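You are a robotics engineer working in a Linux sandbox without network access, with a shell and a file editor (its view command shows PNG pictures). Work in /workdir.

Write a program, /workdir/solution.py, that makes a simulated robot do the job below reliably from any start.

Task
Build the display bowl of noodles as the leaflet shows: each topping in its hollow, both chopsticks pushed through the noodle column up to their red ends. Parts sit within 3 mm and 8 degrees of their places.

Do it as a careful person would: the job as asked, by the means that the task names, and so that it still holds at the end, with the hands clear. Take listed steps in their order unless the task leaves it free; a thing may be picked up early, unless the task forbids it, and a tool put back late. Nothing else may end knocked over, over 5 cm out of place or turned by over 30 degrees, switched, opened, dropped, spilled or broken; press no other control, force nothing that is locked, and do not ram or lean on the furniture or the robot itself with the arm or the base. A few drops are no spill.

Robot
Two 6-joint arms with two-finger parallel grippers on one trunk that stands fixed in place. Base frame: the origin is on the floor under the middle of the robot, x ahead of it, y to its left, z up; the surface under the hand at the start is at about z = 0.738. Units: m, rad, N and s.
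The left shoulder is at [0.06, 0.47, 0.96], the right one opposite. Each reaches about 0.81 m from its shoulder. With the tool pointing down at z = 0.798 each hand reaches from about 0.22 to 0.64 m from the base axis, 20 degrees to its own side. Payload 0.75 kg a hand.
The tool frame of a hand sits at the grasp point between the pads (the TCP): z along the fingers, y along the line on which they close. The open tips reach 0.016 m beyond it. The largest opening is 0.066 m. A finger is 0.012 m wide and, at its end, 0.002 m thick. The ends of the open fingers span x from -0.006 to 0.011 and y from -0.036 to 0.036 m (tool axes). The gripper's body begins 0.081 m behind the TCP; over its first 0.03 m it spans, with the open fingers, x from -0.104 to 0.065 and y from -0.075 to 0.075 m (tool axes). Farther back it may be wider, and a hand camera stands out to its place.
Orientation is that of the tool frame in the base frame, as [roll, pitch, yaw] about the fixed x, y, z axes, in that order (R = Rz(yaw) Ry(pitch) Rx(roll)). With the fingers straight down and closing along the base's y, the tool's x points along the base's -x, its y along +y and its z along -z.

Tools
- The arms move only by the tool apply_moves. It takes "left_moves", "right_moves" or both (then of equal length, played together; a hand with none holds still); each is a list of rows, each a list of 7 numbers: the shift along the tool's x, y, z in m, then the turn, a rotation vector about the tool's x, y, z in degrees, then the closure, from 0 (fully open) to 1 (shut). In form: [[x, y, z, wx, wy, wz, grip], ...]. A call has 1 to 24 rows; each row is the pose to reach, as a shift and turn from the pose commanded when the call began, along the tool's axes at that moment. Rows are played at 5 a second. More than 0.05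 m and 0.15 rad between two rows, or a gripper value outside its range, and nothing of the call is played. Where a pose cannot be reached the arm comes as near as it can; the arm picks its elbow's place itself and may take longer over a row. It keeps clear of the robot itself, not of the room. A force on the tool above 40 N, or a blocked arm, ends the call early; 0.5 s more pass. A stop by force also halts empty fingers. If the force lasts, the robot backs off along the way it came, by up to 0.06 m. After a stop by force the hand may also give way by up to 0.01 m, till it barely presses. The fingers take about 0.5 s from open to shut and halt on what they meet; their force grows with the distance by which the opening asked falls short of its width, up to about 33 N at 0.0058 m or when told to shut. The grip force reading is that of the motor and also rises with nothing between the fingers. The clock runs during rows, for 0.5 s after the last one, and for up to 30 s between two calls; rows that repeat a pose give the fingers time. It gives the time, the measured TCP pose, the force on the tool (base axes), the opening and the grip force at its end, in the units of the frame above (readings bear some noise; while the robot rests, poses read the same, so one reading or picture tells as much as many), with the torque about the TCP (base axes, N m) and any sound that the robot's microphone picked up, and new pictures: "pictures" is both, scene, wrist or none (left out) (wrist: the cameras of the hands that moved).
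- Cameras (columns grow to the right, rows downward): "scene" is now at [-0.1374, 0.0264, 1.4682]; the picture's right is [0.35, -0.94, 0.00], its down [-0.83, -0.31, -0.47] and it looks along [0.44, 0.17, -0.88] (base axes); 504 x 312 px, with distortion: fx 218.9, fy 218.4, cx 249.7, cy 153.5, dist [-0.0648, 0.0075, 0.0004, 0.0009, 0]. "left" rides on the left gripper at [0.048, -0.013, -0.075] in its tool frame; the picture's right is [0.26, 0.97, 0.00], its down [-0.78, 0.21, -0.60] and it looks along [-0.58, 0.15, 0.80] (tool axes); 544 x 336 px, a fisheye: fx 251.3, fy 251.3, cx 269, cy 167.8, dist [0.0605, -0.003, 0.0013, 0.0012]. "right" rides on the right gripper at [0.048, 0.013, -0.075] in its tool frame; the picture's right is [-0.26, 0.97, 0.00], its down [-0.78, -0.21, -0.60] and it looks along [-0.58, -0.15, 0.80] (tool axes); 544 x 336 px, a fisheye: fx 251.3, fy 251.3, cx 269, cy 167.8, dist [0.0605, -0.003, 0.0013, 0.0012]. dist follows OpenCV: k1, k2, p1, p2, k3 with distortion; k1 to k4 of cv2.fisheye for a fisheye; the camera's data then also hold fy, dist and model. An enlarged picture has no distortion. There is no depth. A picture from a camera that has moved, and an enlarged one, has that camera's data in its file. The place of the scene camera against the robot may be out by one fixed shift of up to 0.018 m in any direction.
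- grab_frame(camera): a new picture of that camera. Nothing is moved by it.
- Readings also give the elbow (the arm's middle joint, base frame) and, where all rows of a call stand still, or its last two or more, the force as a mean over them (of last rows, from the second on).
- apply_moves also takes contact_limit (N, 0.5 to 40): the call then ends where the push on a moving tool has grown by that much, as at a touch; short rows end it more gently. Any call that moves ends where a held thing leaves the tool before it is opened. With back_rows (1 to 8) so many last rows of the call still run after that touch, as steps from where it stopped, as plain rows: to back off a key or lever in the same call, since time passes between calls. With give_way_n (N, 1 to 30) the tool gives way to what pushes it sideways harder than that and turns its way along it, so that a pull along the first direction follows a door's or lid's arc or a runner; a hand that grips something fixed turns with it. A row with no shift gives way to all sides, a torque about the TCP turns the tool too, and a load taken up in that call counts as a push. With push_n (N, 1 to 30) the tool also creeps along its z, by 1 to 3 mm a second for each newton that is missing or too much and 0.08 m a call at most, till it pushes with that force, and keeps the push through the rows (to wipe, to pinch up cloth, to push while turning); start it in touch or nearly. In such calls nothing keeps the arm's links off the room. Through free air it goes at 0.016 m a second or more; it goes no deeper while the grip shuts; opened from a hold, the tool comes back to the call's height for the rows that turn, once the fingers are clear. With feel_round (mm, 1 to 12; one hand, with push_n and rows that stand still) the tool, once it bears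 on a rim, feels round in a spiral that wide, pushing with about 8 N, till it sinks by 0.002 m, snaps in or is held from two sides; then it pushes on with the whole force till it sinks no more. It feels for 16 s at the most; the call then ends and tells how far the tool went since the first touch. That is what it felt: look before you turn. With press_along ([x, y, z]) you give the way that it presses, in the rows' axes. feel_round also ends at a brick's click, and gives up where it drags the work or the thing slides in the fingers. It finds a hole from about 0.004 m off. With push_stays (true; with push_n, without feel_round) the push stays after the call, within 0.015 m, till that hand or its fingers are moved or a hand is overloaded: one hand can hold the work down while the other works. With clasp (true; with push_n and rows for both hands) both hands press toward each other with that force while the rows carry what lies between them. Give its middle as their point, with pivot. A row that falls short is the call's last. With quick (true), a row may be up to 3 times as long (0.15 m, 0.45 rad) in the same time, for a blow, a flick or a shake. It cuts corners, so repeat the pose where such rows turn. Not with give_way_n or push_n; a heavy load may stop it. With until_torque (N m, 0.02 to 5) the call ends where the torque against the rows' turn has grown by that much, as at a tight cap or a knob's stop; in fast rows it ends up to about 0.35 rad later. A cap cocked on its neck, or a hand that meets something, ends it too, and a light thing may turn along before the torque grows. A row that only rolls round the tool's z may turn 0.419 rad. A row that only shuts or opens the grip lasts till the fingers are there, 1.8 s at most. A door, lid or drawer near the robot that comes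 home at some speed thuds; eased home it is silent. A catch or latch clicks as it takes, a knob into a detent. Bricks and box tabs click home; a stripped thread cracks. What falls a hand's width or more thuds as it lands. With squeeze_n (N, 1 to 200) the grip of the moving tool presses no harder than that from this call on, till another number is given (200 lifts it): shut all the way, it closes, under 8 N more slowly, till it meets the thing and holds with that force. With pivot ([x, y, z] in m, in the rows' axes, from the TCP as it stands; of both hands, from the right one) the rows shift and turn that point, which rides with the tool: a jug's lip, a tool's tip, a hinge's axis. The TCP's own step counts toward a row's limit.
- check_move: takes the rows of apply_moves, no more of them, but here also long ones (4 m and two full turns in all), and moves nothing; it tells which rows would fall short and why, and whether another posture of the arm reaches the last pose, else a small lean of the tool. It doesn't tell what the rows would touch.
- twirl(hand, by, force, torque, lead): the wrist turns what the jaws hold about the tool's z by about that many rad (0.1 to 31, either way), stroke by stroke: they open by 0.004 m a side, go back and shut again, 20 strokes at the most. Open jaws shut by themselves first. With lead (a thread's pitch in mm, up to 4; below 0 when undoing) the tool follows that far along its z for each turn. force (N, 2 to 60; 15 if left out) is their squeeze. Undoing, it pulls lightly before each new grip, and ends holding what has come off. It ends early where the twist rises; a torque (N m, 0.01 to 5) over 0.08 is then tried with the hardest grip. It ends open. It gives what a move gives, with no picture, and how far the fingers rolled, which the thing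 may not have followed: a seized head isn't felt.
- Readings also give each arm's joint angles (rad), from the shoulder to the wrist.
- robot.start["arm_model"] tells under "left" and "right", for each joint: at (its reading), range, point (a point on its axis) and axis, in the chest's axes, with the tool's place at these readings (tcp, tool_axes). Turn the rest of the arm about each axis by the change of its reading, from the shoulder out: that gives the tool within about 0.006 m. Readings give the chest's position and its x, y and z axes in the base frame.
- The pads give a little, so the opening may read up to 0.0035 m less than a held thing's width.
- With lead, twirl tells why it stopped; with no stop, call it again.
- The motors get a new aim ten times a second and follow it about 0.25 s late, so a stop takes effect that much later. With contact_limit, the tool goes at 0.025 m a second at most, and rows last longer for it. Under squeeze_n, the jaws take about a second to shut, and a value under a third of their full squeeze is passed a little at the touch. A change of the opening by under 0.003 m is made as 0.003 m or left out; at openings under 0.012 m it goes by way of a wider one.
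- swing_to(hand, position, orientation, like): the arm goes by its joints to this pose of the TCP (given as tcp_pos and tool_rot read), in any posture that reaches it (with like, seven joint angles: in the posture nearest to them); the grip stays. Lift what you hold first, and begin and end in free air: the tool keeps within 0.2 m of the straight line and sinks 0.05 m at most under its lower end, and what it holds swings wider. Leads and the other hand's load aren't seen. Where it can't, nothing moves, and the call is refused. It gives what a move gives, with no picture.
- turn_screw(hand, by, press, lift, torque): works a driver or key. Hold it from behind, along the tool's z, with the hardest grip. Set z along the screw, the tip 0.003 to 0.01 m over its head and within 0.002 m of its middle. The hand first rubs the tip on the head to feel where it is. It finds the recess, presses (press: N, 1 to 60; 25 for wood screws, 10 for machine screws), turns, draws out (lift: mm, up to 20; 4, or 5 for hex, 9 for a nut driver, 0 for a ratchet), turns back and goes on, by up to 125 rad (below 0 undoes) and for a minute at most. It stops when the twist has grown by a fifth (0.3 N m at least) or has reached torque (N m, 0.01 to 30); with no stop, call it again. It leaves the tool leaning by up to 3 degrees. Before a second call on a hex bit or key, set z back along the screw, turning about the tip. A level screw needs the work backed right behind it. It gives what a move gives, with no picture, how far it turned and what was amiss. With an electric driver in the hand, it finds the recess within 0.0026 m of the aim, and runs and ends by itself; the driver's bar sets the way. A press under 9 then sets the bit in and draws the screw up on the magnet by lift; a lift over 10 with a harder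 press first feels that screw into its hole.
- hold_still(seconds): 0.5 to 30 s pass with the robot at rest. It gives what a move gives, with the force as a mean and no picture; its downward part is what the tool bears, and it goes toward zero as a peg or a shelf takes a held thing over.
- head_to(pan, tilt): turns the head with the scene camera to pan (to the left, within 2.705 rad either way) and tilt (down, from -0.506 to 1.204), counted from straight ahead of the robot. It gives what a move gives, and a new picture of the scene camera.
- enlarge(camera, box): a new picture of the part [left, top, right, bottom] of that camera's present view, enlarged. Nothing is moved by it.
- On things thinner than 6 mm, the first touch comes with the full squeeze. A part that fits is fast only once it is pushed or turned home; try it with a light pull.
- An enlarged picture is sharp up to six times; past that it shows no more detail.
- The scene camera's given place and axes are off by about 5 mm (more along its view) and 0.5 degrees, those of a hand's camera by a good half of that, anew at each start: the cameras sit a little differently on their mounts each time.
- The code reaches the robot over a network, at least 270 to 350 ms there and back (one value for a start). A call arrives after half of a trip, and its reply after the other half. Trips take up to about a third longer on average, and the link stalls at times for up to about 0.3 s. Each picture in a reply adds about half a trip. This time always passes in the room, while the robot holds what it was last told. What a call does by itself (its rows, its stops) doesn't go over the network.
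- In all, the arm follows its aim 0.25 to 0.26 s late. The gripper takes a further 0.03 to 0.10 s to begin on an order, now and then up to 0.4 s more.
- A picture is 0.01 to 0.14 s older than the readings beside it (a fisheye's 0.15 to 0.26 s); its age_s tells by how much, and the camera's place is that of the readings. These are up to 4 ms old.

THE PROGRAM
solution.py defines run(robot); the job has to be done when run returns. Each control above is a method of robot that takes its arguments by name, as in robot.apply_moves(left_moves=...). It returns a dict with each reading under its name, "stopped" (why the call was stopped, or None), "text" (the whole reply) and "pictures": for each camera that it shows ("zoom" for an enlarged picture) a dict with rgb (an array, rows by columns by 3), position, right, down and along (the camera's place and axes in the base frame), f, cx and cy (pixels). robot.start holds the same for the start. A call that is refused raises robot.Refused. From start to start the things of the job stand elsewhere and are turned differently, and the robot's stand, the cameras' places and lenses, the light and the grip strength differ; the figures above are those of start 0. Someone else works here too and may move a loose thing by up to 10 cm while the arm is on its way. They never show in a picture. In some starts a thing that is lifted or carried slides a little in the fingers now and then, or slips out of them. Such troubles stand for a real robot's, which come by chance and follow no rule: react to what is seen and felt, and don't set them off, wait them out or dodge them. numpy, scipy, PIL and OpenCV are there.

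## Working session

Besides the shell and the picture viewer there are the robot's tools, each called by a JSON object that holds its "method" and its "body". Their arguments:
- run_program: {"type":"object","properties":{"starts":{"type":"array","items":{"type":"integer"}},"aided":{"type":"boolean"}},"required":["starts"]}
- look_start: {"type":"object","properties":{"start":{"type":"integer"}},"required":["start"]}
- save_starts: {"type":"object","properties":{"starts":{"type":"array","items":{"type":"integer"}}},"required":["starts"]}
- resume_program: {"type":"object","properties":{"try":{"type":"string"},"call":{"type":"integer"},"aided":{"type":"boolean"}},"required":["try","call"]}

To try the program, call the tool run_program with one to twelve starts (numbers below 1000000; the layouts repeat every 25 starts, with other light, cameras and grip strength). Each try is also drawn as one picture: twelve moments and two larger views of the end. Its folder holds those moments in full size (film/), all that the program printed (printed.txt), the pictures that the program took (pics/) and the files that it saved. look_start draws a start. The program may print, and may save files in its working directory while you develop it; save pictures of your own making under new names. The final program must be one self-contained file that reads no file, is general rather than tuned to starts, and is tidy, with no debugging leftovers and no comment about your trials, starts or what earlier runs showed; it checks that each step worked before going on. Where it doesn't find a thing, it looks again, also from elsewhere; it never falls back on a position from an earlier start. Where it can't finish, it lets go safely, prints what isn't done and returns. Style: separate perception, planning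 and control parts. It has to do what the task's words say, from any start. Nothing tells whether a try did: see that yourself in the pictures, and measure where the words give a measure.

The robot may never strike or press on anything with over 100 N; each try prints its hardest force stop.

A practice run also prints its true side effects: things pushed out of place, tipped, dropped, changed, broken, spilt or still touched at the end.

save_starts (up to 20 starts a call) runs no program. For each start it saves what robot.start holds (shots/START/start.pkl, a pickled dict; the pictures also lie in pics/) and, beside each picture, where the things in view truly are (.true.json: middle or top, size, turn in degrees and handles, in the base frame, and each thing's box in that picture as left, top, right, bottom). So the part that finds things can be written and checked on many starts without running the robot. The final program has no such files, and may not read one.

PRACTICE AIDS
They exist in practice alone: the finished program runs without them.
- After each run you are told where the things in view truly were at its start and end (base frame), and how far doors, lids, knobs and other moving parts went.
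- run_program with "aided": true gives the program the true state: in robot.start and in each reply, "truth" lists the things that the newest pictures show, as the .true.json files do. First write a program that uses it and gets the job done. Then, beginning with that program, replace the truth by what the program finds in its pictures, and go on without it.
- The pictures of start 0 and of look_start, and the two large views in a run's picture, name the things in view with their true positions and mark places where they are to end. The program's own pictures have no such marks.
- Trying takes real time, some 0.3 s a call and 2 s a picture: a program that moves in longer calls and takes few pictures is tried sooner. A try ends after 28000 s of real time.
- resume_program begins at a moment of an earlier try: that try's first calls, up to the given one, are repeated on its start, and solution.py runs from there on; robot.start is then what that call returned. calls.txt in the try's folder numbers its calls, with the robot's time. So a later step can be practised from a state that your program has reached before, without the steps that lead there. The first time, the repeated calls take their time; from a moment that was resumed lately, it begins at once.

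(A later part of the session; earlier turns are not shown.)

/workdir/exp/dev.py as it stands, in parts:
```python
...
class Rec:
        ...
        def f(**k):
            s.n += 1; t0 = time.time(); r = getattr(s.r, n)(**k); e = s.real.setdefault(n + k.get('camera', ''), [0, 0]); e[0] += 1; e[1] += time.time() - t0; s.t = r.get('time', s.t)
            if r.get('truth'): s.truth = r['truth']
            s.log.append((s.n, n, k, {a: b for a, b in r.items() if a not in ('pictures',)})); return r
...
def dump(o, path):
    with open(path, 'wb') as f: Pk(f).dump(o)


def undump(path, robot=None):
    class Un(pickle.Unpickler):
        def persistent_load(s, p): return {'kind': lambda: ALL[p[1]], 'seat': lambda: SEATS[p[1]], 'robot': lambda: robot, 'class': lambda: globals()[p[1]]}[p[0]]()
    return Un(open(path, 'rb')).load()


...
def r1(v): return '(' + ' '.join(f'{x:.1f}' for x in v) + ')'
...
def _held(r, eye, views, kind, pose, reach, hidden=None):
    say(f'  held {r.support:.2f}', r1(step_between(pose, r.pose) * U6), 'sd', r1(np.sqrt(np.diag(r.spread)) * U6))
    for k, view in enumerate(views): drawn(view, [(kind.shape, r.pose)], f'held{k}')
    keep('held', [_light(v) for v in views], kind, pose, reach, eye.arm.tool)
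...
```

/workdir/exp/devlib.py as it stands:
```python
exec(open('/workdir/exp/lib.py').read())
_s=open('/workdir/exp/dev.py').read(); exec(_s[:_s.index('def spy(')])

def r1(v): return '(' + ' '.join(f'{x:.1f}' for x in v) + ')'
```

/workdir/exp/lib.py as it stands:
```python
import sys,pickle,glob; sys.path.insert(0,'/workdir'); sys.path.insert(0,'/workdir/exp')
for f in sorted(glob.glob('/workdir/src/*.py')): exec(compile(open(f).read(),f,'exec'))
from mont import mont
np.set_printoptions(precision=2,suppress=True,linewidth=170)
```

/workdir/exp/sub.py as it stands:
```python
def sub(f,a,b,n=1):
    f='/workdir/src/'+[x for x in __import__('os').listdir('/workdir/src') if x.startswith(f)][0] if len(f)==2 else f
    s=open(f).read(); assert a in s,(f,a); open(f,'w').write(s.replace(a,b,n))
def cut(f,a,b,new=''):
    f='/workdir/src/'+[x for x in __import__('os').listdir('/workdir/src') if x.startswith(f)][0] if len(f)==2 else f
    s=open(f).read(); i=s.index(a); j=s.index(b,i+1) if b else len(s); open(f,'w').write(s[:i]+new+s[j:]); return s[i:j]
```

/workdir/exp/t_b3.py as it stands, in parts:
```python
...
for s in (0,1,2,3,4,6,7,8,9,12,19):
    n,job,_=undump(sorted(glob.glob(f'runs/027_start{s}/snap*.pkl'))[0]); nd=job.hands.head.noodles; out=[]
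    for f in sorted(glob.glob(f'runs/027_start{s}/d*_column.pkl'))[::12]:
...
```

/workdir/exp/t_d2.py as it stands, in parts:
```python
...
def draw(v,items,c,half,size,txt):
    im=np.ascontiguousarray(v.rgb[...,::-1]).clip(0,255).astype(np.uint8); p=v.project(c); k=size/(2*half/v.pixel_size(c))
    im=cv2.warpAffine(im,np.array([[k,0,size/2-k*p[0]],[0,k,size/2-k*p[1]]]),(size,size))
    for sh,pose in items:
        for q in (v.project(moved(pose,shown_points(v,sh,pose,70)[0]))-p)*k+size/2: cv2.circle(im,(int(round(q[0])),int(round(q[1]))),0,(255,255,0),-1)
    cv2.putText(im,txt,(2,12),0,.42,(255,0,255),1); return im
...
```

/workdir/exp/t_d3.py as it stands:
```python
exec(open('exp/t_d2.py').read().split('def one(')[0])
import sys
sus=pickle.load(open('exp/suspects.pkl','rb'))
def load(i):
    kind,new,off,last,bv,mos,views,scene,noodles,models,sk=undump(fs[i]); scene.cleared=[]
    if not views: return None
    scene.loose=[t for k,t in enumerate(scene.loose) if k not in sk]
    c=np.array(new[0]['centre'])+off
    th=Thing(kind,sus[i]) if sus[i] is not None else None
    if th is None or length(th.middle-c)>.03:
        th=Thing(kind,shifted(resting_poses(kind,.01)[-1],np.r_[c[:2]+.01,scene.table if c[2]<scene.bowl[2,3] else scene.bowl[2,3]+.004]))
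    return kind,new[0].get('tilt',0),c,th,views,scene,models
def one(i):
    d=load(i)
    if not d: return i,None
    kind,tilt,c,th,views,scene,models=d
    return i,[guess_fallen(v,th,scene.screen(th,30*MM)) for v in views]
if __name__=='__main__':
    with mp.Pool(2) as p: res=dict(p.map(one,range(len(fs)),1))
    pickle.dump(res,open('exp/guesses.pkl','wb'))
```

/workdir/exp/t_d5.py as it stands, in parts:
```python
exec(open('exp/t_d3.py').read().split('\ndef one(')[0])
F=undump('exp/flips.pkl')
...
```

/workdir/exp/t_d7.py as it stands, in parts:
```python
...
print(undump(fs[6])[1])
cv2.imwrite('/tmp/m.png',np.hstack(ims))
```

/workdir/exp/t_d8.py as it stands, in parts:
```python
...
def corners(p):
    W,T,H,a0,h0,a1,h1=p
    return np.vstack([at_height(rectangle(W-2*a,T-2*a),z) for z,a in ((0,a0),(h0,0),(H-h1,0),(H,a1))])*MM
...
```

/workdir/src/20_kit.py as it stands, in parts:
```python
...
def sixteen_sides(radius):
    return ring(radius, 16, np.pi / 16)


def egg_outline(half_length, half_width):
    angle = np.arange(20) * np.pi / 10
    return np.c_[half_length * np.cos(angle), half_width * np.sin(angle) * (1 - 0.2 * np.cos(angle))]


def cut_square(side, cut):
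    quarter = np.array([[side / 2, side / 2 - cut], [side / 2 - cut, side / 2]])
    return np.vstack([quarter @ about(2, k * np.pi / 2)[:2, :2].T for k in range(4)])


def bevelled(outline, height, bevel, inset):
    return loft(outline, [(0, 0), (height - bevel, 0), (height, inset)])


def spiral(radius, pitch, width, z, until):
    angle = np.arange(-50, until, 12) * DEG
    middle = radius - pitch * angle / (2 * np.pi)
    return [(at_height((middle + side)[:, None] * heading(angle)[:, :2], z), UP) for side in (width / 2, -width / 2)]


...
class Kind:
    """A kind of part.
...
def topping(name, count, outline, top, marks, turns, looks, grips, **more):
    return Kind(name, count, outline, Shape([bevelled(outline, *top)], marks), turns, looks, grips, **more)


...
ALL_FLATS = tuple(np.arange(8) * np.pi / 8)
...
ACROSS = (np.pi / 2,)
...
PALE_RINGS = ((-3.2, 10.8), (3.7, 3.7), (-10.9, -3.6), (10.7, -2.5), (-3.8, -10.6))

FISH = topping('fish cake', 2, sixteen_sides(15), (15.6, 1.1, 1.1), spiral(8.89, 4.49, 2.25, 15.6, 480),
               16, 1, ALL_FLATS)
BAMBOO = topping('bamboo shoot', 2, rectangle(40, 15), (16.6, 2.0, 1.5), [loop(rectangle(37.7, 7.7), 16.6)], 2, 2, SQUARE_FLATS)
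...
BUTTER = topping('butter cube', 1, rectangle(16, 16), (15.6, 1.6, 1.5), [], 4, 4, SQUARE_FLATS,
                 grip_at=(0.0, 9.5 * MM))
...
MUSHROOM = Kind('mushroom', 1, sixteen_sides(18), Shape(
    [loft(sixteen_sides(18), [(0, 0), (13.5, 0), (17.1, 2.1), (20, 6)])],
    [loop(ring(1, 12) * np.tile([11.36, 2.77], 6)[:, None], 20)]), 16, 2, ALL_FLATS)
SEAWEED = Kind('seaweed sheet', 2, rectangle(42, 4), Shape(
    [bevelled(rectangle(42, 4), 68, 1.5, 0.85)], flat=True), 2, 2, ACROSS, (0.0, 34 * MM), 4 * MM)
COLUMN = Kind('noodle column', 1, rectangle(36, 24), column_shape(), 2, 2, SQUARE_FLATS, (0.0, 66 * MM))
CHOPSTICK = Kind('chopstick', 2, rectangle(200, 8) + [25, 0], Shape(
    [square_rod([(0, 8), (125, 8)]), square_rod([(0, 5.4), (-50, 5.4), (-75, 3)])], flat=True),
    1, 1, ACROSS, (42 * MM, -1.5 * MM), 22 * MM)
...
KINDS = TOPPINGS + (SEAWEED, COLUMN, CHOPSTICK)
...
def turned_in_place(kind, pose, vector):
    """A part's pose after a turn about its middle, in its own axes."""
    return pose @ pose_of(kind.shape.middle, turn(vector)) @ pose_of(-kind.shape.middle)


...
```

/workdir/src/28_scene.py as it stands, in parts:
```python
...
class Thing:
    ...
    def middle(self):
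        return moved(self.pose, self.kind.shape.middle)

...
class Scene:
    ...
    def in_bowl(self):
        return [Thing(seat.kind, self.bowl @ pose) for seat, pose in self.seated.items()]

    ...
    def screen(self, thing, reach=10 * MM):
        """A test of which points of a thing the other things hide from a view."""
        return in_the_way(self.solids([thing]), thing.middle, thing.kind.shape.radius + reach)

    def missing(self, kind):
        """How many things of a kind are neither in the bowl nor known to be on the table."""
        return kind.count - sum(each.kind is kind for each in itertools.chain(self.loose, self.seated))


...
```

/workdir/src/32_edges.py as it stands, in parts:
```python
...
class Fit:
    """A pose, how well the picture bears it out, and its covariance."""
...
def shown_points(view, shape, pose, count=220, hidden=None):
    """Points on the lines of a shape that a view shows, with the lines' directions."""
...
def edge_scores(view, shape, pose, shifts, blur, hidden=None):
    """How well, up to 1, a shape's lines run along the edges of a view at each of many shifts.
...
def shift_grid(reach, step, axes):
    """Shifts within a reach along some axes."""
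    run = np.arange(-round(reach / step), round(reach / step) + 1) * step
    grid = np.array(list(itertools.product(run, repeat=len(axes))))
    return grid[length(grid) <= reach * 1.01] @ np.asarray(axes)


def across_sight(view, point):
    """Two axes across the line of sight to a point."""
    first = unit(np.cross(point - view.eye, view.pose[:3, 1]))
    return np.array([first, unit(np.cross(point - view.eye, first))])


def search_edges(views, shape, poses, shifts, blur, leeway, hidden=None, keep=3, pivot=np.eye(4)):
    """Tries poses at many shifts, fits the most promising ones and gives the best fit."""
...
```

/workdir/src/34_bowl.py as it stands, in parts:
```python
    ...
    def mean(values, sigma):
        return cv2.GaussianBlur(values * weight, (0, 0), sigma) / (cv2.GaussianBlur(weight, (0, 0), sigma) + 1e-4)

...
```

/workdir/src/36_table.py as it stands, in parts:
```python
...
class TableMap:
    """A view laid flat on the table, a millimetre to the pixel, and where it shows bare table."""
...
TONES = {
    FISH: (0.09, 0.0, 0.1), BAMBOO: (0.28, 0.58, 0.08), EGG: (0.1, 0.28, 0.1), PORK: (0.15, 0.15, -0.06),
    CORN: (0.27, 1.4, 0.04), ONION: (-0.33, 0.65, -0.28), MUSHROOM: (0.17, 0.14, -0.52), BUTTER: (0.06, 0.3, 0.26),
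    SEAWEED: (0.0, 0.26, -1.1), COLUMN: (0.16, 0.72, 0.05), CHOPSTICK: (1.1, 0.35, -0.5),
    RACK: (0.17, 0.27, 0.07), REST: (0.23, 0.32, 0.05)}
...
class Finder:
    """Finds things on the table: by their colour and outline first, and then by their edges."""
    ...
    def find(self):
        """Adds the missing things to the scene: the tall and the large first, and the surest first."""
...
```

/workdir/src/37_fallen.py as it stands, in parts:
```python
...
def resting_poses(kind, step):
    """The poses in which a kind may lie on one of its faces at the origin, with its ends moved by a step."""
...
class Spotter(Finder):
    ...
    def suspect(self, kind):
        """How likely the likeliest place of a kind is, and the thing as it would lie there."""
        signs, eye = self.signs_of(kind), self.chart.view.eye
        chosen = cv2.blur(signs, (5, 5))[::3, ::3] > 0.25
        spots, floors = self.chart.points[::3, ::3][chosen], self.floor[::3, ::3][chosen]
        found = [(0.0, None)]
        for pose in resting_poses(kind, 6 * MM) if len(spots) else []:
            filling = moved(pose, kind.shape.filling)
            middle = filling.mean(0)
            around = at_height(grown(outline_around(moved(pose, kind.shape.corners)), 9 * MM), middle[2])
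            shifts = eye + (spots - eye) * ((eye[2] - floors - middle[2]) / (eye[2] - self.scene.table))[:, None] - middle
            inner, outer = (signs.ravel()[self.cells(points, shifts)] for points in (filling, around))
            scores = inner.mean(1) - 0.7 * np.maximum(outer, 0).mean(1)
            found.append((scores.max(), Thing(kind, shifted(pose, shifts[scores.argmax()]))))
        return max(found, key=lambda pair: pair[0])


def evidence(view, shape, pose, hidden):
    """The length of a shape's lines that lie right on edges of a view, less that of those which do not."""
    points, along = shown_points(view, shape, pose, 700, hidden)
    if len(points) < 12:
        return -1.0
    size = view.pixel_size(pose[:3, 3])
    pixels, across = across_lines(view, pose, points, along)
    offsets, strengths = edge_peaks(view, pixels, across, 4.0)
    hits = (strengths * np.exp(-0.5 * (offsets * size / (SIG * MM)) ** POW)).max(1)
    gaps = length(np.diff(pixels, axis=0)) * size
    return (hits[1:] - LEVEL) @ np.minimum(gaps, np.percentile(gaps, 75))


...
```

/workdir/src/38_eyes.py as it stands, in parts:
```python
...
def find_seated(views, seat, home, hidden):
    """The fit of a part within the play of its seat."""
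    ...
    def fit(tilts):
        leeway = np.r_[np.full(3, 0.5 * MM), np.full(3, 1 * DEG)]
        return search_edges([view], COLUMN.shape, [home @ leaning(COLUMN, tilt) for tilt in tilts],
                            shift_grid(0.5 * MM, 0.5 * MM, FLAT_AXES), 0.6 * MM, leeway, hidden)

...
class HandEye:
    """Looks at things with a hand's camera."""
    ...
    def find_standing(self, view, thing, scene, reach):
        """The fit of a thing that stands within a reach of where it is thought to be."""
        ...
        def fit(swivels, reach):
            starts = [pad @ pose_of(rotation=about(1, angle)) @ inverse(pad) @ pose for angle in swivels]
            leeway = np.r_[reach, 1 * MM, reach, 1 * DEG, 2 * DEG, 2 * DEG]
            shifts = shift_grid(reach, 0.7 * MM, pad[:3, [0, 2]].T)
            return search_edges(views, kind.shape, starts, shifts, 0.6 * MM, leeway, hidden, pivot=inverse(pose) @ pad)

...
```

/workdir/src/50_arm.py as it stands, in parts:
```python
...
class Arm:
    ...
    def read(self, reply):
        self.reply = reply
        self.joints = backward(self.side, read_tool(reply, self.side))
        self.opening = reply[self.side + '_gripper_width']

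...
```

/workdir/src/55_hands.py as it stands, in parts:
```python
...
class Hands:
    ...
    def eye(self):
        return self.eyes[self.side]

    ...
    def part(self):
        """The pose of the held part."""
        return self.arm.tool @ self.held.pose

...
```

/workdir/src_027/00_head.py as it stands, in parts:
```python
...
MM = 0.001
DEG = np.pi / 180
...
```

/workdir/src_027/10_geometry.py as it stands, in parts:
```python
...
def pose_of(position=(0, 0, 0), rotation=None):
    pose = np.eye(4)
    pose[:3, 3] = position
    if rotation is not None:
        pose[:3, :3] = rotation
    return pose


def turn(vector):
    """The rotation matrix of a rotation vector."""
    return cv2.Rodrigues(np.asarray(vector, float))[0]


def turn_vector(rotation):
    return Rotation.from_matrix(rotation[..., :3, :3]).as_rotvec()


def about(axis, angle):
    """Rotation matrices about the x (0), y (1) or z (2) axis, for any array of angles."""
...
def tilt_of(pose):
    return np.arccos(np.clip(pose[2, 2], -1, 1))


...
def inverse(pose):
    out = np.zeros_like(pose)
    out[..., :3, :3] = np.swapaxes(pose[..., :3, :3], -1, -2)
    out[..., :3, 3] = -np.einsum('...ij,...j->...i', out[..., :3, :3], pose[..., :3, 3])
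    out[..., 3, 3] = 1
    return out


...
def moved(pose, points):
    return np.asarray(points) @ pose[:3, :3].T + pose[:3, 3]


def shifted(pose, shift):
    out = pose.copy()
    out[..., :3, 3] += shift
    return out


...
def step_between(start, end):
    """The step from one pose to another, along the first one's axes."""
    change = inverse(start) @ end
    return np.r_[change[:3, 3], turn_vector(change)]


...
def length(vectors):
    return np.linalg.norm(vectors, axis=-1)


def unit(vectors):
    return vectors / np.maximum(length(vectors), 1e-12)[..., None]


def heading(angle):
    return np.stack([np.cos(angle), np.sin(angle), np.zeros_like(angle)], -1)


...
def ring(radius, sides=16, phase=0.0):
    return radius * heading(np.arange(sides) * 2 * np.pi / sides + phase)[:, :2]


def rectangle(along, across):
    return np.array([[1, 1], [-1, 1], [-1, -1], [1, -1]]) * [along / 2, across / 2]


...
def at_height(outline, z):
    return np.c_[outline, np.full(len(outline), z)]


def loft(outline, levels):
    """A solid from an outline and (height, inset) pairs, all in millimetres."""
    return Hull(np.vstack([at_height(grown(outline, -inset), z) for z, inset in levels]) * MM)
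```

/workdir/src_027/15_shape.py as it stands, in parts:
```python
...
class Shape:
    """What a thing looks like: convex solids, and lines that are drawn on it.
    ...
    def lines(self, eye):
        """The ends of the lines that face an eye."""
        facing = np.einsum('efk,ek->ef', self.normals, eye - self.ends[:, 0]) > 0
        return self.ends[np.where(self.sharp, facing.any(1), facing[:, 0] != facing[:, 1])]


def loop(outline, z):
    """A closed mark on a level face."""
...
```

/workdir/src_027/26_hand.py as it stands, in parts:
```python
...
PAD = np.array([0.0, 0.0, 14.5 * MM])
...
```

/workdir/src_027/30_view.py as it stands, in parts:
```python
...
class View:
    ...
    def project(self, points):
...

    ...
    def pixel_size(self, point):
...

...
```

```bash
cd /workdir
cat > exp/t_m1.py <<'E'
exec(open('exp/devlib.py').read())
import multiprocessing as mp
def both(k,H,a0,h0,a1,h1,marks=(),flat=False): return Shape([loft(k.outline,[(0,a0),(h0,0),(H-h1,0),(H,a1)])],marks,flat)
ALT={BUTTER:[both(BUTTER,16,1.5,1.5,1.5,1.5)],SEAWEED:[both(SEAWEED,68,1,1.5,1,1.5,flat=True),both(SEAWEED,68,1,1.5,1,1.5)],
 BAMBOO:[both(BAMBOO,H,1.5,1.5,a,h,[loop(rectangle(37.7,7.7),H)]) for H,a,h in ((17,1.5,2),(17,1,1),(16,1,1))],
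 FISH:[both(FISH,H,1.5,1.5,1.1,1.1,spiral(8.89,4.49,2.25,H,480)) for H in (15,16,17)]}
def one(f):
    views,kind,pose,reach,tool=undump(f)
    if kind not in ALT: return None
    pad=tool@pose_of(PAD); lee=np.r_[4*MM,1*MM,4*MM,1*DEG,2*DEG,2*DEG]; out=[]
    for sh in [kind.shape]+ALT[kind]:
        r=search_edges(views,sh,[pose],shift_grid(4*MM,.7*MM,pad[:3,[0,2]].T),.6*MM,lee,None,pivot=inverse(pose)@pad)
        out.append(np.r_[r.support,(r.pose-pose)[:3,3]@tool[:3,:3]*1e3,step_between(pose,r.pose)[2]*1e3])
    return kind.name,out
if __name__=='__main__':
    with mp.Pool(2) as p: res=[r for r in p.map(one,glob.glob('runs/027_*/d*_held.pkl')) if r]
    for k in ALT:
        a=np.array([r[1] for r in res if r[0]==k.name]); print(k.name,len(a)); print(np.c_[a.mean(0),a.std(0)])
E
python3 exp/t_m1.py
```

```text
butter cube 20
[[ 0.85 -0.03 -0.09  0.24 -0.28  0.07  0.49  0.16  0.56  0.62]
 [ 0.85  0.46  0.08  0.35 -0.41  0.08  0.59  0.08  0.49  0.56]]
seaweed sheet 25
[[ 0.74 -0.2   0.09  0.76 -0.81  0.08  0.62  0.39  1.1   1.15]
 [ 0.78  0.2  -0.12 -0.86  0.84  0.08  0.47  0.33  0.73  0.78]
 [ 0.86 -0.07 -0.04  0.19 -0.22  0.04  0.42  0.28  0.76  0.78]]
bamboo shoot 34
[[ 0.79  0.13  0.04  0.08 -0.08  0.06  0.75  0.1   1.2   1.34]
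 [ 0.79  0.12  0.08  0.28 -0.35  0.07  0.83  0.09  1.18  1.34]
 [ 0.79 -0.28  0.01  1.19 -1.32  0.06  0.88  0.09  1.17  1.29]
 [ 0.79  0.12  0.05  0.15 -0.26  0.07  0.86  0.12  1.18  1.29]]
fish cake 28
[[ 0.91 -0.15  0.13  0.18 -0.13  0.04  0.48  0.11  0.91  0.81]
 [ 0.91  0.63 -0.1  -1.28  1.24  0.05  0.47  0.13  0.84  0.81]
 [ 0.91  0.23  0.02  0.15 -0.16  0.04  0.46  0.06  0.78  0.79]
 [ 0.91 -0.16  0.13  1.54 -1.51  0.04  0.46  0.11  0.9   0.82]]
```

```bash
cd /workdir && cp src/20_kit.py /tmp/20_old.py && cat > exp/t_m2.py <<'E'
exec(open('exp/devlib.py').read())
import multiprocessing as mp
def one(f):
    if 'held' in f:
        views,kind,pose,reach,tool=undump(f)
        if kind in (CHOPSTICK,COLUMN): return
        pad=tool@pose_of(PAD); lee=np.r_[4*MM,1*MM,4*MM,1*DEG,2*DEG,2*DEG]
        r=search_edges(views,kind.shape,[pose],shift_grid(4*MM,.7*MM,pad[:3,[0,2]].T),.6*MM,lee,None,pivot=inverse(pose)@pad)
        return kind.name,'held',[r.support,*((r.pose-pose)[:3,3]@tool[:3,:3]*1e3)[1:]]
    if 'seated' in f:
        views,seat,home=undump(f); kind=seat.kind
        if kind in (CHOPSTICK,COLUMN): return
        z=home[2,3]+seat.depth
        r=find_seated(views,seat,home,lambda v,p:p[:,2]<z); s=step_between(home,r.pose)*1e3
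        return kind.name,'seat%d'%len(views),[r.support,length(s[:2]),s[2]]
    view,thing,scene,reach=undump(f); kind=thing.kind
    if kind in (CHOPSTICK,COLUMN): return
    r=HandEye.find_standing(None,view,thing,scene,reach)
    return kind.name,'stand',[r.support,tilt_of(r.pose)/DEG,(r.pose[2,3]-scene.table-kind.rest)*1e3]
if __name__=='__main__':
    fs=sorted(sum([glob.glob(f'runs/027_start[0-4]/d*_{n}.pkl') for n in ('held','seated','stand')],[]))
    with mp.Pool(2) as p: res=[r for r in p.map(one,fs,4) if r]
    for k in KINDS[:9]:
        print(k.name[:6].ljust(6),*[f'{n} {np.median(a,0).round(2)} sd {a.std(0)[1:].round(2)}' for n in ('held','seat2','seat1','stand') for a in [np.array([r[2] for r in res if r[:2]==(k.name,n)])]])
E
export OMP_NUM_THREADS=1 OPENBLAS_NUM_THREADS=1; python3 exp/t_m2.py; python3 - <<'E'
exec(open('exp/sub.py').read())
sub('20','''def bevelled(outline, height, bevel, inset):
    return loft(outline, [(0, 0), (height - bevel, 0), (height, inset)])''','''def bevelled(outline, height, bevel, inset, chamfer=1.5):
    """A prism with a bevelled top and a chamfered foot."""
    return loft(outline, [(0, chamfer), (1.5, 0), (height - bevel, 0), (height, inset)])''')
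cut('20',"FISH = topping(","COLUMN = Kind(",'''FISH = topping('fish cake', 2, sixteen_sides(15), (16, 1.1, 1.1), spiral(8.89, 4.49, 2.25, 16, 480), 16, 1, ALL_FLATS)
BAMBOO = topping('bamboo shoot', 2, rectangle(40, 15), (17, 2.0, 1.5), [loop(rectangle(37.7, 7.7), 17)], 2, 2, SQUARE_FLATS)
EGG = topping('egg half', 2, egg_outline(25, 18), (18, 1.0, 0.9),
              [loop(egg_outline(23.9, 16.75), 18)] + [loop(ring(r, 32) - [4.47, 0], 18) for r in (11.73, 7.65)],
              1, 1, SQUARE_FLATS, grip_at=(-3.9 * MM, 9.0 * MM))
PORK = topping('pork slice', 3, sixteen_sides(25), (16, 1.1, 1.1),
               [loop(ring(22.37, 48), 16)] + spiral(19.29, 9.7, 3.0, 16, 560), 16, 1, ALL_FLATS)
ONION = topping('spring onion', 1, cut_square(32, 3.6), (15, 2.4, 1.6),
                [loop(ring(r, 12) + at, 15) for at in PALE_RINGS for r in (3.55, 1.9)], 4, 1, SQUARE_FLATS)
BUTTER = topping('butter cube', 1, rectangle(16, 16), (16, 1.5, 1.5), [], 4, 4, SQUARE_FLATS, grip_at=(0.0, 9.5 * MM))
CORN = Kind('sweetcorn', 1, sixteen_sides(21), Shape(
    [bevelled(sixteen_sides(21), 15, 0, 0)], [loop(sixteen_sides(21), 15), loop(rectangle(17.66, 17.66), 15)]), 4, 4, ALL_FLATS)
MUSHROOM = Kind('mushroom', 1, sixteen_sides(18), Shape(
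    [loft(sixteen_sides(18), [(0, 1.5), (1.5, 0), (13.5, 0), (17.1, 2.1), (20, 6)])],
    [loop(ring(1, 12) * np.tile([11.36, 2.77], 6)[:, None], 20)]), 16, 2, ALL_FLATS)
SEAWEED = Kind('seaweed sheet', 2, rectangle(42, 4), Shape(
    [bevelled(rectangle(42, 4), 68, 1.5, 1, 1)]), 2, 2, ACROSS, (0.0, 34 * MM), 4 * MM)
''')
E
echo; python3 exp/t_m2.py
```

```text
numpy/_core/fromnumeric.py:3860: RuntimeWarning: Mean of empty slice.
  return _methods._mean(a, axis=axis, dtype=dtype,
numpy/_core/_methods.py:144: RuntimeWarning: invalid value encountered in scalar divide
  ret = ret.dtype.type(ret / rcount)
numpy/_core/_methods.py:222: RuntimeWarning: Degrees of freedom <= 0 for slice
  ret = _var(a, axis=axis, dtype=dtype, out=out, ddof=ddof,
numpy/_core/_methods.py:180: RuntimeWarning: invalid value encountered in divide
  arrmean = um.true_divide(arrmean, div, out=arrmean,
numpy/_core/_methods.py:214: RuntimeWarning: invalid value encountered in scalar divide
  ret = ret.dtype.type(ret / rcount)
Traceback (most recent call last):
  File "/workdir/exp/t_m2.py", line 24, in <module>
    print(k.name[:6].ljust(6),*[f'{n} {np.median(a,0).round(2)} sd {a.std(0)[1:].round(2)}' for n in ('held','seat2','seat1','stand') for a in [np.array([r[2] for r in res if r[:2]==(k.name,n)])]])
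                                                                    ~~~~~~~~^^^^
IndexError: invalid index to scalar variable.
numpy/_core/fromnumeric.py:3860: RuntimeWarning: Mean of empty slice.
  return _methods._mean(a, axis=axis, dtype=dtype,
numpy/_core/_methods.py:144: RuntimeWarning: invalid value encountered in scalar divide
  ret = ret.dtype.type(ret / rcount)
numpy/_core/_methods.py:222: RuntimeWarning: Degrees of freedom <= 0 for slice
  ret = _var(a, axis=axis, dtype=dtype, out=out, ddof=ddof,
numpy/_core/_methods.py:180: RuntimeWarning: invalid value encountered in divide
  arrmean = um.true_divide(arrmean, div, out=arrmean,
numpy/_core/_methods.py:214: RuntimeWarning: invalid value encountered in scalar divide
  ret = ret.dtype.type(ret / rcount)
Traceback (most recent call last):
  File "/workdir/exp/t_m2.py", line 24, in <module>
    print(k.name[:6].ljust(6),*[f'{n} {np.median(a,0).round(2)} sd {a.std(0)[1:].round(2)}' for n in ('held','seat2','seat1','stand') for a in [np.array([r[2] for r in res if r[:2]==(k.name,n)])]])
                                                                    ~~~~~~~~^^^^
IndexError: invalid index to scalar variable.
```

```bash
cd /workdir && cp src/20_kit.py /tmp/20_new.py && sed -i "s/if r\[:2\]==(k.name,n)\])\]\])/if r[:2]==(k.name,n)] or [[0,0,0]])]])/; s/    for k in KINDS\[:9\]:/    for k in KINDS[:9]:/" exp/t_m2.py && export OMP_NUM_THREADS=1 OPENBLAS_NUM_THREADS=1; cp /tmp/20_old.py src/20_kit.py; python3 exp/t_m2.py 2>&1 | tail -9 | tr -s ' '; cp /tmp/20_new.py src/20_kit.py; echo; python3 exp/t_m2.py 2>&1 | tail -9 | tr -s ' '
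```

```text
fish c held [0.91 0.16 0.06] sd [0.13 1.27] seat2 [ 0.94 0.5 -0.42] sd [0.15 0.03] seat1 [0. 0. 0.] sd [0. 0.] stand [ 0.94 0.23 -0.08] sd [0.1 0.6]
bamboo held [ 0.81 0.08 -0.54] sd [0.08 1.09] seat2 [0.77 0.56 0.11] sd [0.09 0.13] seat1 [0. 0. 0.] sd [0. 0.] stand [0.85 0.41 0.72] sd [0.41 0.44]
egg ha held [ 0.86 0.01 -0.17] sd [0.05 0.4 ] seat2 [ 0.86 0.46 -0.25] sd [0.17 0.12] seat1 [0. 0. 0.] sd [0. 0.] stand [0.89 0.32 0.51] sd [0.15 0.48]
pork s held [ 0.85 0. -0.15] sd [0.1 1.07] seat2 [ 0.86 0.54 -0.34] sd [0.1 0.06] seat1 [0. 0. 0.] sd [0. 0.] stand [0.87 0.16 0.09] sd [0.1 0.46]
sweetc held [ 0.83 0.04 -0.9 ] sd [0.07 0.26] seat2 [0.86 0.8 0.39] sd [0.15 0.07] seat1 [0. 0. 0.] sd [0. 0.] stand [0.93 0.39 0.52] sd [0.13 0.59]
spring held [ 0.8 0.03 -0.54] sd [0.06 0.55] seat2 [0.82 0.42 1.07] sd [0.2 0.07] seat1 [0. 0. 0.] sd [0. 0.] stand [0.84 0.23 1.37] sd [0.21 3.83]
mushro held [ 0.84 -0.02 -0.55] sd [0.1 0.15] seat2 [0.85 0.61 0.4 ] sd [0.1 0.16] seat1 [0. 0. 0.] sd [0. 0.] stand [0.87 0.42 1.12] sd [0.18 0.93]
butter held [ 0.87 -0.05 0.22] sd [0.19 0.57] seat2 [0.89 0.86 0.78] sd [0.22 0.12] seat1 [ 0.52 0.57 -0.05] sd [0.23 0.26] stand [0.85 0.72 0.63] sd [0.34 0.45]
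seawee held [0.77 0.17 0.92] sd [0.17 1.11] seat2 [ 0.81 0.51 -0.08] sd [0.17 0.33] seat1 [0. 0. 0.] sd [0. 0.] stand [0.77 0.34 0.2 ] sd [0.65 0.7 ]

fish c held [ 0.91 0.01 -0.02] sd [0.05 1.03] seat2 [ 0.94 0.5 -0.77] sd [0.15 0.03] seat1 [0. 0. 0.] sd [0. 0.] stand [ 0.94 0.31 -0.28] sd [0.15 0.6 ]
bamboo held [ 0.81 0.1 -0.21] sd [0.11 1.08] seat2 [ 0.76 0.59 -0.15] sd [0.09 0.12] seat1 [0. 0. 0.] sd [0. 0.] stand [0.82 0.33 0.54] sd [0.4 0.45]
egg ha held [ 0.86 -0.03 0.1 ] sd [0.05 0.35] seat2 [ 0.87 0.46 -0.58] sd [0.17 0.12] seat1 [0. 0. 0.] sd [0. 0.] stand [0.89 0.08 0.17] sd [0.14 0.46]
pork s held [ 0.85 -0.01 0.12] sd [0.1 1.1] seat2 [ 0.86 0.56 -0.7 ] sd [0.11 0.06] seat1 [0. 0. 0.] sd [0. 0.] stand [ 0.88 0.17 -0.27] sd [0.1 0.43]
sweetc held [ 0.84 0.07 -0.66] sd [0.15 0.6 ] seat2 [ 0.86 0.8 -0.02] sd [0.15 0.06] seat1 [0. 0. 0.] sd [0. 0.] stand [0.93 0.57 0.2 ] sd [0.3 0.57]
spring held [ 0.8 -0.04 -0.13] sd [0.09 0.56] seat2 [0.84 0.41 0.79] sd [0.2 0.09] seat1 [0. 0. 0.] sd [0. 0.] stand [0.87 0.19 0.74] sd [0.13 4.46]
mushro held [ 0.83 -0.16 -1.06] sd [0.22 0.81] seat2 [0.85 0.62 0.39] sd [0.09 0.16] seat1 [0. 0. 0.] sd [0. 0.] stand [0.89 0.94 0.85] sd [0.52 1.71]
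butter held [0.88 0.08 0.34] sd [0.08 0.45] seat2 [0.89 0.88 0.35] sd [0.21 0.12] seat1 [ 0.51 0.68 -0.05] sd [0.25 0.24] stand [0.87 0.04 0.2 ] sd [0.04 0.35]
seawee held [0.87 0.1 0.7 ] sd [0.15 0.74] seat2 [ 0.88 0.56 -0.19] sd [0.2 0.27] seat1 [0. 0. 0.] sd [0. 0.] stand [0.89 0.29 0.06] sd [0.65 0.33]
```

```bash
cd /workdir && python3 - <<'E'
exec(open('exp/sub.py').read())
sub('20',"(16, 1.1, 1.1), spiral(8.89, 4.49, 2.25, 16, 480), 16, 1, ALL_FLATS)","(15.7, 1.1, 1.1), spiral(8.89, 4.49, 2.25, 15.7, 480), 16, 1, ALL_FLATS)")
sub('20',"(18, 1.0, 0.9),\n              [loop(egg_outline(23.9, 16.75), 18)] + [loop(ring(r, 32) - [4.47, 0], 18)","(17.8, 1.0, 0.9),\n              [loop(egg_outline(23.9, 16.75), 17.8)] + [loop(ring(r, 32) - [4.47, 0], 17.8)")
sub('20',"(16, 1.1, 1.1),\n               [loop(ring(22.37, 48), 16)] + spiral(19.29, 9.7, 3.0, 16, 560)","(15.7, 1.1, 1.1),\n               [loop(ring(22.37, 48), 15.7)] + spiral(19.29, 9.7, 3.0, 15.7, 560)")
sub('20',"[bevelled(sixteen_sides(21), 15, 0, 0)], [loop(sixteen_sides(21), 15), loop(rectangle(17.66, 17.66), 15)]), 4, 4, ALL_FLATS)","[bevelled(sixteen_sides(21), 14.8, 0, 0, 0.7)],\n    [loop(sixteen_sides(21), 14.8), loop(rectangle(17.66, 17.66), 14.8)]), 4, 4, ALL_FLATS)")
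sub('20',"[(0, 1.5), (1.5, 0), (13.5, 0)","[(0, 0), (13.5, 0)")
E
export OMP_NUM_THREADS=1 OPENBLAS_NUM_THREADS=1; python3 exp/t_m2.py 2>&1 | tail -9 | tr -s ' ' | sed 's/seat1 \[0. 0. 0.\] sd \[0. 0.\]//' | sed -n '1p;3,5p;8p'; cat exp/t_s8.py | head -40
```

```text
fish c held [ 0.91 -0.03 -0.46] sd [0.07 1.02] seat2 [ 0.94 0.49 -0.51] sd [0.15 0.03]  stand [0.94 0.44 0.08] sd [0.15 0.62]
egg ha held [ 0.87 -0.05 -0.11] sd [0.05 0.35] seat2 [ 0.87 0.46 -0.41] sd [0.17 0.12]  stand [0.89 0.09 0.35] sd [0.14 0.46]
pork s held [ 0.85 -0.01 -0.21] sd [0.1 1.11] seat2 [ 0.86 0.55 -0.43] sd [0.1 0.06]  stand [ 0.89 0.16 -0.02] sd [0.11 0.45]
sweetc held [ 0.83 0.08 -0.88] sd [0.11 0.44] seat2 [0.86 0.8 0.16] sd [0.15 0.06]  stand [0.93 0.6 0.49] sd [0.35 0.58]
butter held [0.88 0.08 0.34] sd [0.08 0.45] seat2 [0.89 0.88 0.35] sd [0.21 0.12] seat1 [ 0.51 0.68 -0.05] sd [0.25 0.24] stand [0.87 0.04 0.2 ] sd [0.04 0.35]
exec(open('/workdir/exp/lib.py').read()); import collections,time
M=pickle.load(open('exp/mos.pkl','rb')); S=collections.defaultdict(list); ims=[]; SC={}
def kind_of(n): return next((k for k in KINDS if k.name.split()[0] in n),None)
for s in [int(a) for a in sys.argv[1:]] or M:
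    d=M[s]; v=View(d['pic'],d['pose']); zt=d['bowl'][2,3]-SURFACE_HEIGHT; t0=time.time(); m=TableMap(v,zt,rectangle(0.3,0.7)+[0.47,d['bowl'][1,3]])
    sc=Scene(zt,d['bowl'],m.outline(m.bare),m.tone)
    f=search_edges(View(d['raw'],d['pose']),LEAFLET.shape,[flat_pose(0.78,d['bowl'][1,3],zt,a*DEG) for a in range(-20,21,4)],shift_grid(0.24,0.008,np.eye(3)[:2]),5*MM,np.r_[.02,.02,.001,.002,.002,.1]); sc.loose.append(Thing(LEAFLET,f.pose))
    F=Finder(m,sc); F.log=[]; F0=Finder(m,sc); ts=[]
    F.find(); ts.append(time.time()-t0)
    bad=[]
    for t in d['truth']:
        k=kind_of(t['name'])
        e=min([length(x.middle[:2]-t['centre'][:2]) for x in sc.loose if x.kind is k]+[1])
        if k and e>0.005: bad.append((k.name,t['centre'][:2],round(e*1e3)))
    print(s,np.round(ts,1),'missing',[k.name for k in TONES if sc.missing(k)],'bad',bad)
    print('   acc',' '.join(f'{t.kind.name[:4]+t.kind.name[-2:]}{a:.2f}' for a,t,ok in F.log if ok and a<0.55),' | rej',' '.join(f'{t.kind.name[:4]+t.kind.name[-2:]}{a:.2f}' for a,t,ok in F.log if not ok and a>0.3 and sc.missing(t.kind)))
    for x in sc.loose[1:]: S[x.kind.name].append((F0 if x.kind not in (RACK,REST) else Finder(m,Scene(zt,d['bowl'],sc.top,sc.tone,[y for y in sc.loose if y is not x]))).look_at(x.kind,x.pose,np.zeros((1,3)))[0][0])
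    im=np.ascontiguousarray(v.rgb[...,::-1]).copy()
    for x in sc.loose[1:]:
        for p in v.project(moved(x.pose,shown_points(v,x.kind.shape,x.pose,150)[0])): im[int(p[1]+.5),int(p[0]+.5)]=(255,0,255)
        cv2.putText(im,x.kind.name[:4]+x.kind.name[-2:],tuple(int(a) for a in v.project(x.middle)+[20,-10]),0,0.8,(255,0,0),2)
    ims.append(cv2.resize(im[:,100:-100],(780,290),interpolation=cv2.INTER_AREA)); SC[s]=dict(table=zt,bowl=d['bowl'],top=sc.top,loose=[(x.kind.name,x.pose) for x in sc.loose])
for k,x in S.items(): print(f'{k:15}',len(x),np.median(x,0),np.std(x,0))
mont(ims,'pics/a.png',2,1)
if len(sys.argv)==1: pickle.dump(SC,open('exp/scenes.pkl','wb'))
```

```bash
cd /workdir && cat > exp/t_s9.py <<'E'
exec(open('exp/devlib.py').read())
import multiprocessing as mp
def one(d):
    fs=sorted(glob.glob(d+'/d*_chart.pkl')); view,scene=undump(fs[0]); scene.cleared=[]; scene.suspects=[]
    chart=TableMap(view,scene.table,rectangle(0.3,0.7)+[0.47,scene.bowl[1,3]])
    Finder(chart,scene,False).find()
    snaps=sorted(glob.glob(d+'/snap*.pkl'),key=lambda f:int(f.split('snap')[1][:-4]))
    if len(snaps)<2: return d[-7:],[k.name for k in TONES if scene.missing(k)]
    ref=undump(snaps[1])[1].scene
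    return d[-7:],[k.name for k in TONES if scene.missing(k)],[(t.kind.name,round(e*1e3)) for t in scene.loose for e in [min([length(t.middle-u.middle) for u in ref.loose if u.kind is t.kind]+[1])] if e>.002]
if __name__=='__main__':
    with mp.Pool(2) as p: print(*p.map(one,sorted(glob.glob('runs/02[78]_*'))))
E
export OMP_NUM_THREADS=1 OPENBLAS_NUM_THREADS=1; python3 exp/t_s9.py; for d in runs/028_*; do grep -m1 missing $d/trace.txt | tr -d '\n'; done
```

```text
('_start0', ['butter cube'], []) ('_start1', [], []) ('start12', [], []) ('start19', ['fish cake', 'sweetcorn', 'butter cube'], []) ('_start2', [], []) ('_start3', [], []) ('start38', [], []) ('_start4', [], []) ('_start6', [], [('fish cake', 4)]) ('_start7', [], []) ('_start8', [], []) ('_start9', [], []) ('start10', [], []) ('start11', ['egg half']) ('start13', [], []) ('start14', []) ('start15', ['butter cube'], [('fish cake', 2)]) ('start16', [], []) ('start17', [], []) ('start18', [], []) ('_start2', [], []) ('_start5', ['bamboo shoot'], []) ('_start7', [], []) ('_start9', [], [])
[16]   missing [] 830[17]   missing ['egg half'] 1094[16]   missing [] 810[17]   missing [] 1082[16]   missing ['butter cube'] 944[17]   missing [] 977[16]   missing [] 901[17]   missing [] 994[16]   missing [] 1118[16]   missing ['bamboo shoot'] 916[17]   missing [] 1005[18]   missing [] 1001
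```

```bash
cd /workdir && grep -m1 missing runs/027_start19/trace.txt; python3 - <<'E'
exec(open('exp/sub.py').read())
cut('37','def evidence(',None,'''def evidence(view, shape, fit, hidden):
    """How much of a view speaks for a fit: its support beyond chance times the length of its lines."""
    points, _ = shown_points(view, shape, fit.pose, hidden=hidden)
    if len(points) < 12:
        return 0.0
    gaps = length(np.diff(view.project(moved(fit.pose, points)), axis=0)) * view.pixel_size(fit.pose[:3, 3])
    return (fit.support - 0.35) * np.median(gaps) * len(gaps)


def fit_loosely(view, shape, poses, swivel, hidden):
    """The best fit near some poses, in a view whose camera may be a little off."""
    shifts = shift_grid(4.2 * MM, 0.7 * MM, across_sight(view, moved(poses[0], shape.middle)))
    leeway = np.r_[np.full(3, 3 * MM), np.full(3, swivel)]
    return search_edges([view], shape, poses, shifts, 0.6 * MM, leeway, hidden, pivot=pose_of(shape.middle))


def guess_fallen(view, suspect, twins, hidden):
    """Two poses, one flat on a face and one leaning, in which a view may show a suspected part."""
    def likeliest(poses, reach, blur, count):
        shifts = shift_grid(reach, 1.3 * blur, across_sight(view, suspect.middle))
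        scores = np.array([edge_scores(view, shape, pose, shifts, blur) for pose in poses])
        for twin in twins:
            scores *= [length(moved(pose, shape.middle) + shifts - twin.middle) > 10 * MM for pose in poses]
        return [shifted(poses[k], shifts[scores[k].argmax()]) for k in np.argsort(-scores.max(1))[:count]]

    def varied(poses, by, count):
        return poses + [shifted(turned_in_place(kind, pose, step[:3] * np.minimum(by / levers, 0.35)), sight * step[3] * 5 * MM)
                        for pose in poses for step in dice.normal(size=(count, 4))]

    def best(poses, swivel):
        fits = [fit_loosely(view, shape, [pose], swivel, hidden) for pose in poses]
        return max(fits, key=lambda fit: evidence(view, shape, fit, hidden)).pose

    kind, shape, dice = suspect.kind, suspect.kind.shape, np.random.default_rng(0)
    levers = length(np.cross((shape.corners - shape.middle)[:, None], np.eye(3))).max(0)
    sight = unit(suspect.middle - view.eye)
    flat = [shifted(pose, np.r_[suspect.middle[:2], suspect.corners[:, 2].min()]) for pose in resting_poses(kind, 2.5 * MM)]
    askew = likeliest(varied(flat[::2], 20 * MM, 2400 // len(flat)), 32 * MM, 1.6 * MM, 24)
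    askew = [likeliest(varied([pose], 3 * MM, 20), 4 * MM, 1.0 * MM, 1)[0] for pose in askew]
    return best(likeliest(flat, 32 * MM, 1.1 * MM, 10), 1 * DEG), best(likeliest(askew, 2 * MM, 0.8 * MM, 10), 8 * DEG)


def ways_up(kind):
    """For each way up in which a part takes up nearly the same space, the turns in place that lead there."""
    size = np.ptp(kind.shape.corners, axis=0)
    tilts = [turn(tilt) for tilt in [np.zeros(3), heading(0) * np.pi, *at_height(ring(np.pi / 2, 4), 0)]]
    yaws = np.arange(0, 2 * np.pi / kind.looks - 0.01, np.pi / 16 if kind.grips == ALL_FLATS else 2 * np.pi / max(kind.turns, 2))
    return [turn_vector(tilt @ about(2, yaws)) for tilt in tilts if np.abs(np.abs(tilt) @ size - size).max() < 2.5 * MM]


def find_fallen(views, suspect, scene):
    """The fit of a part that lies in any way near where it is suspected, from views of several sides."""
    kind, hidden, found = suspect.kind, scene.screen(suspect, 40 * MM), []
    twins = [thing for thing in scene.loose + scene.in_bowl() if thing.kind is kind and thing is not suspect]
    for guesses in [guess_fallen(view, suspect, twins, hidden) for view in views]:
        for (guess, odds), turns in itertools.product(zip(guesses, (1.0, 0.85)), ways_up(kind)):
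            poses = [turned_in_place(kind, guess, each) for each in turns]
            fits = [fit_loosely(view, kind.shape, poses, 1 * DEG, hidden) for view in views]
            weights = [evidence(view, kind.shape, fit, hidden) for view, fit in zip(views, fits)]
            support = np.mean([fit.support for fit, weight in zip(fits, weights) if weight] or [0])
            found.append((odds * sum(weights), Fit(fits[np.argmax(weights)].pose, support)))
    return max(found, key=lambda pair: pair[0])[1]
''')
sub('37',"            scores = inner.mean(1) - 0.7 * np.maximum(outer, 0).mean(1)\n","            scores = inner.mean(1) - 0.7 * np.maximum(outer, 0).mean(1)\n")
E
cat > exp/t_d4.py <<'E'
exec(open('exp/t_d3.py').read().split('\ndef one(')[0])
def one(a):
    i,false=a; d=load(i)
    if not d:
        kind,new,off,last,bv,mos,views,scene,noodles,models,sk=undump(fs[i])
        if false or sus[i] is None: return None
        scene.loose=[t for k,t in enumerate(scene.loose) if k not in sk]; th=Thing(kind,sus[i]); d=kind,-1,th.middle,th,[mos],scene,models
    kind,tilt,c,th,views,scene,models=d; t0=time.time()
    if false:
        kind=KINDS[(KINDS.index(kind)+1+i%10)%11]; th=Thing(kind,shifted(resting_poses(kind,.01)[0],np.r_[c[:2]+[.02,-.01],th.corners[:,2].min()]))
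    f=find_fallen(views,th,scene); t=Thing(kind,f.pose)
    return (i,kind.name,f,tilt,(t.middle-c)*1e3,time.time()-t0,draw(views[0],[(kind.shape,f.pose)],t.middle,kind.shape.radius+.008,190,f'{i} {kind.name[:4]} {f.support:.2f} {tilt_of(f.pose)/DEG:.0f}/{tilt}'),false)
def terr(r):
    a,b=tilt_of(r[2].pose)/DEG,r[3]
    return min(abs(a-b),abs(180-a-b)) if r[1][:3] in('but','sea') else abs(a-b)
if __name__=='__main__':
    ids=[int(a) for a in sys.argv[1:]] or range(len(fs))
    with mp.Pool(2) as p: res=[r for r in p.map(one,[(i,0) for i in ids]+[(i,1) for i in ids[::2]]*(len(sys.argv)==1),1) if r]
    if len(sys.argv)==1: dump(res,'exp/fallen.pkl')
    true=[r for r in res if not r[7] and r[3]>=0]
    bad=[r for r in true if terr(r)>6 or length(r[4])>7 or r[2].support<.7]
    good=[r for r in true if not any(r is b for b in bad)]
    print(len(true),'bad',len(bad),'time',max(r[5] for r in res),'good support',np.percentile([r[2].support for r in good],[0,5,25,50]),'err',np.percentile([length(r[4]) for r in good],[50,90]),'tilt',np.percentile([terr(r) for r in good],[50,90,100]))
    for r in bad: print(r[0],r[1],f'{r[2].support:.2f} tilt {tilt_of(r[2].pose)/DEG:.0f}/{r[3]}',r1(r[4]))
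    print('false',np.sort([r[2].support for r in res if r[7]]))
    ims=[r[6] for r in bad+[r for r in res if r[7] and r[2].support>.55]+[r for r in res if r[3]<0]][:48]
    while len(ims)%8 or not ims: ims.append(res[0][6]*0)
    cv2.imwrite('/tmp/m.png',np.vstack([np.hstack(ims[k:k+8]) for k in range(0,len(ims),8)]))
E
export OMP_NUM_THREADS=1 OPENBLAS_NUM_THREADS=1; python3 exp/t_d4.py > /tmp/d4.txt 2>&1; cat /tmp/d4.txt
```

```text
[17]   missing ['fish cake', 'sweetcorn', 'butter cube'] 987
Still running in the background as job /tmp/bash_jobs.1000/16254e1ca726 (pid 7138).
```

```bash
cd /workdir && sed -n 1,75p src/27_calibration.py | grep -n -A14 "def misses\|def residual\|error" | head -50; grep -n "def covered" -A22 src/34_bowl.py; cat /tmp/d4.txt
```

```text
10:    error: np.ndarray
11-
12-
13-class ArmModel:
14-    """Where a hand truly is at given joint readings.
15-
16:    The errors are those of the readings, of the sag under the arm's weight, and of the
17-    hand's seat on the wrist.
18-    """
19-    LEEWAY = np.r_[np.full(3, 1.5 * DEG), np.full(3, 3 * DEG), np.full(6, 0.03), np.full(3, 3 * MM), np.full(3, 0.6 * DEG)]
20-
21-    def __init__(self, side, mount):
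22-        self.side, self.mount = side, mount
23-        self.adjust(np.eye(4), np.zeros(len(self.LEEWAY)))
24-
25:    def adjust(self, base, errors):
26:        self.base, self.offsets, self.sag, self.seat = base, errors[:6], errors[6:12], step_pose(errors[12:])
27-
28-    def tool(self, joints):
29-        true = joints + self.offsets + self.sag * weight_levers(self.side, joints)
30-        return self.base @ forward(self.side, true) @ self.seat
31-
32-    def camera(self, joints):
33-        return self.tool(joints) @ self.mount
34-
35-    def joints(self, tool):
36-        joints = backward(self.side, inverse(self.base) @ tool @ inverse(self.seat)) - self.offsets
37-        return wrap(joints - self.sag * weight_levers(self.side, joints))
38-
39-
40-class Calibration:
--
50:        errors = values * self.LEEWAY
51:        base = self.head @ step_pose(errors[:6]) @ inverse(self.head)
52:        for side, part in zip(SIDES, np.split(errors[6:], 2)):
53-            self.models[side].adjust(base, part)
54-
55:    def misses(self, values):
56-        self.apply(values)
57-        misses = [values]
58-        for side in SIDES:
59:            own = [(each.joints, each.in_camera, each.pose, each.error) for each in self.sightings if each.side == side]
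60-            if own:
61:                joints, in_camera, pose, error = map(np.array, zip(*own))
62-                off = inverse(pose) @ self.models[side].camera(joints) @ in_camera
63:                misses.append((np.c_[off[:, :3, 3], turn_vector(off)] / error).ravel())
64-        return np.concatenate(misses)
65-
66-    def forget(self, side):
67-        self.sightings = [each for each in self.sightings if each.side != side]
147:    def covered(self, view, bowl, points):
148-        """Whether a view shows something else than the pattern at a grid of points of the surface."""
149-        step = self.STAGES[0][0]
150-        known, (seen, _) = self.maps[0], self.flatten(view, bowl, step)
151-        off, both = (cv2.GaussianBlur(each, (0, 0), 2.0) for each in ((seen - known) ** 2, seen ** 2 + known ** 2))
152-        mask = cv2.morphologyEx((off > 0.45 * both + 0.1).astype(np.uint8), cv2.MORPH_CLOSE, disc(6))
153-        cells = ((moved(inverse(bowl), points)[..., :2] + self.HALF) / step).astype(np.float32)
154-        return cv2.remap(mask, cells, None, cv2.INTER_NEAREST) > 0
155-
156-    def spot(self, view, near, reach):
157-        """The rough pose of the bowl, turned any way, within a reach of where it was."""
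158-        step = self.STAGES[0][0]
159-        seen, _ = self.flatten(view, near, step, beyond=reach)
160-        score, pose = match_turned(seen + np.float32(0.05), self.maps[0], step, np.arange(0, 360, 2) * DEG)
161-        return Fit(near @ pose, score)
162-
163-
```

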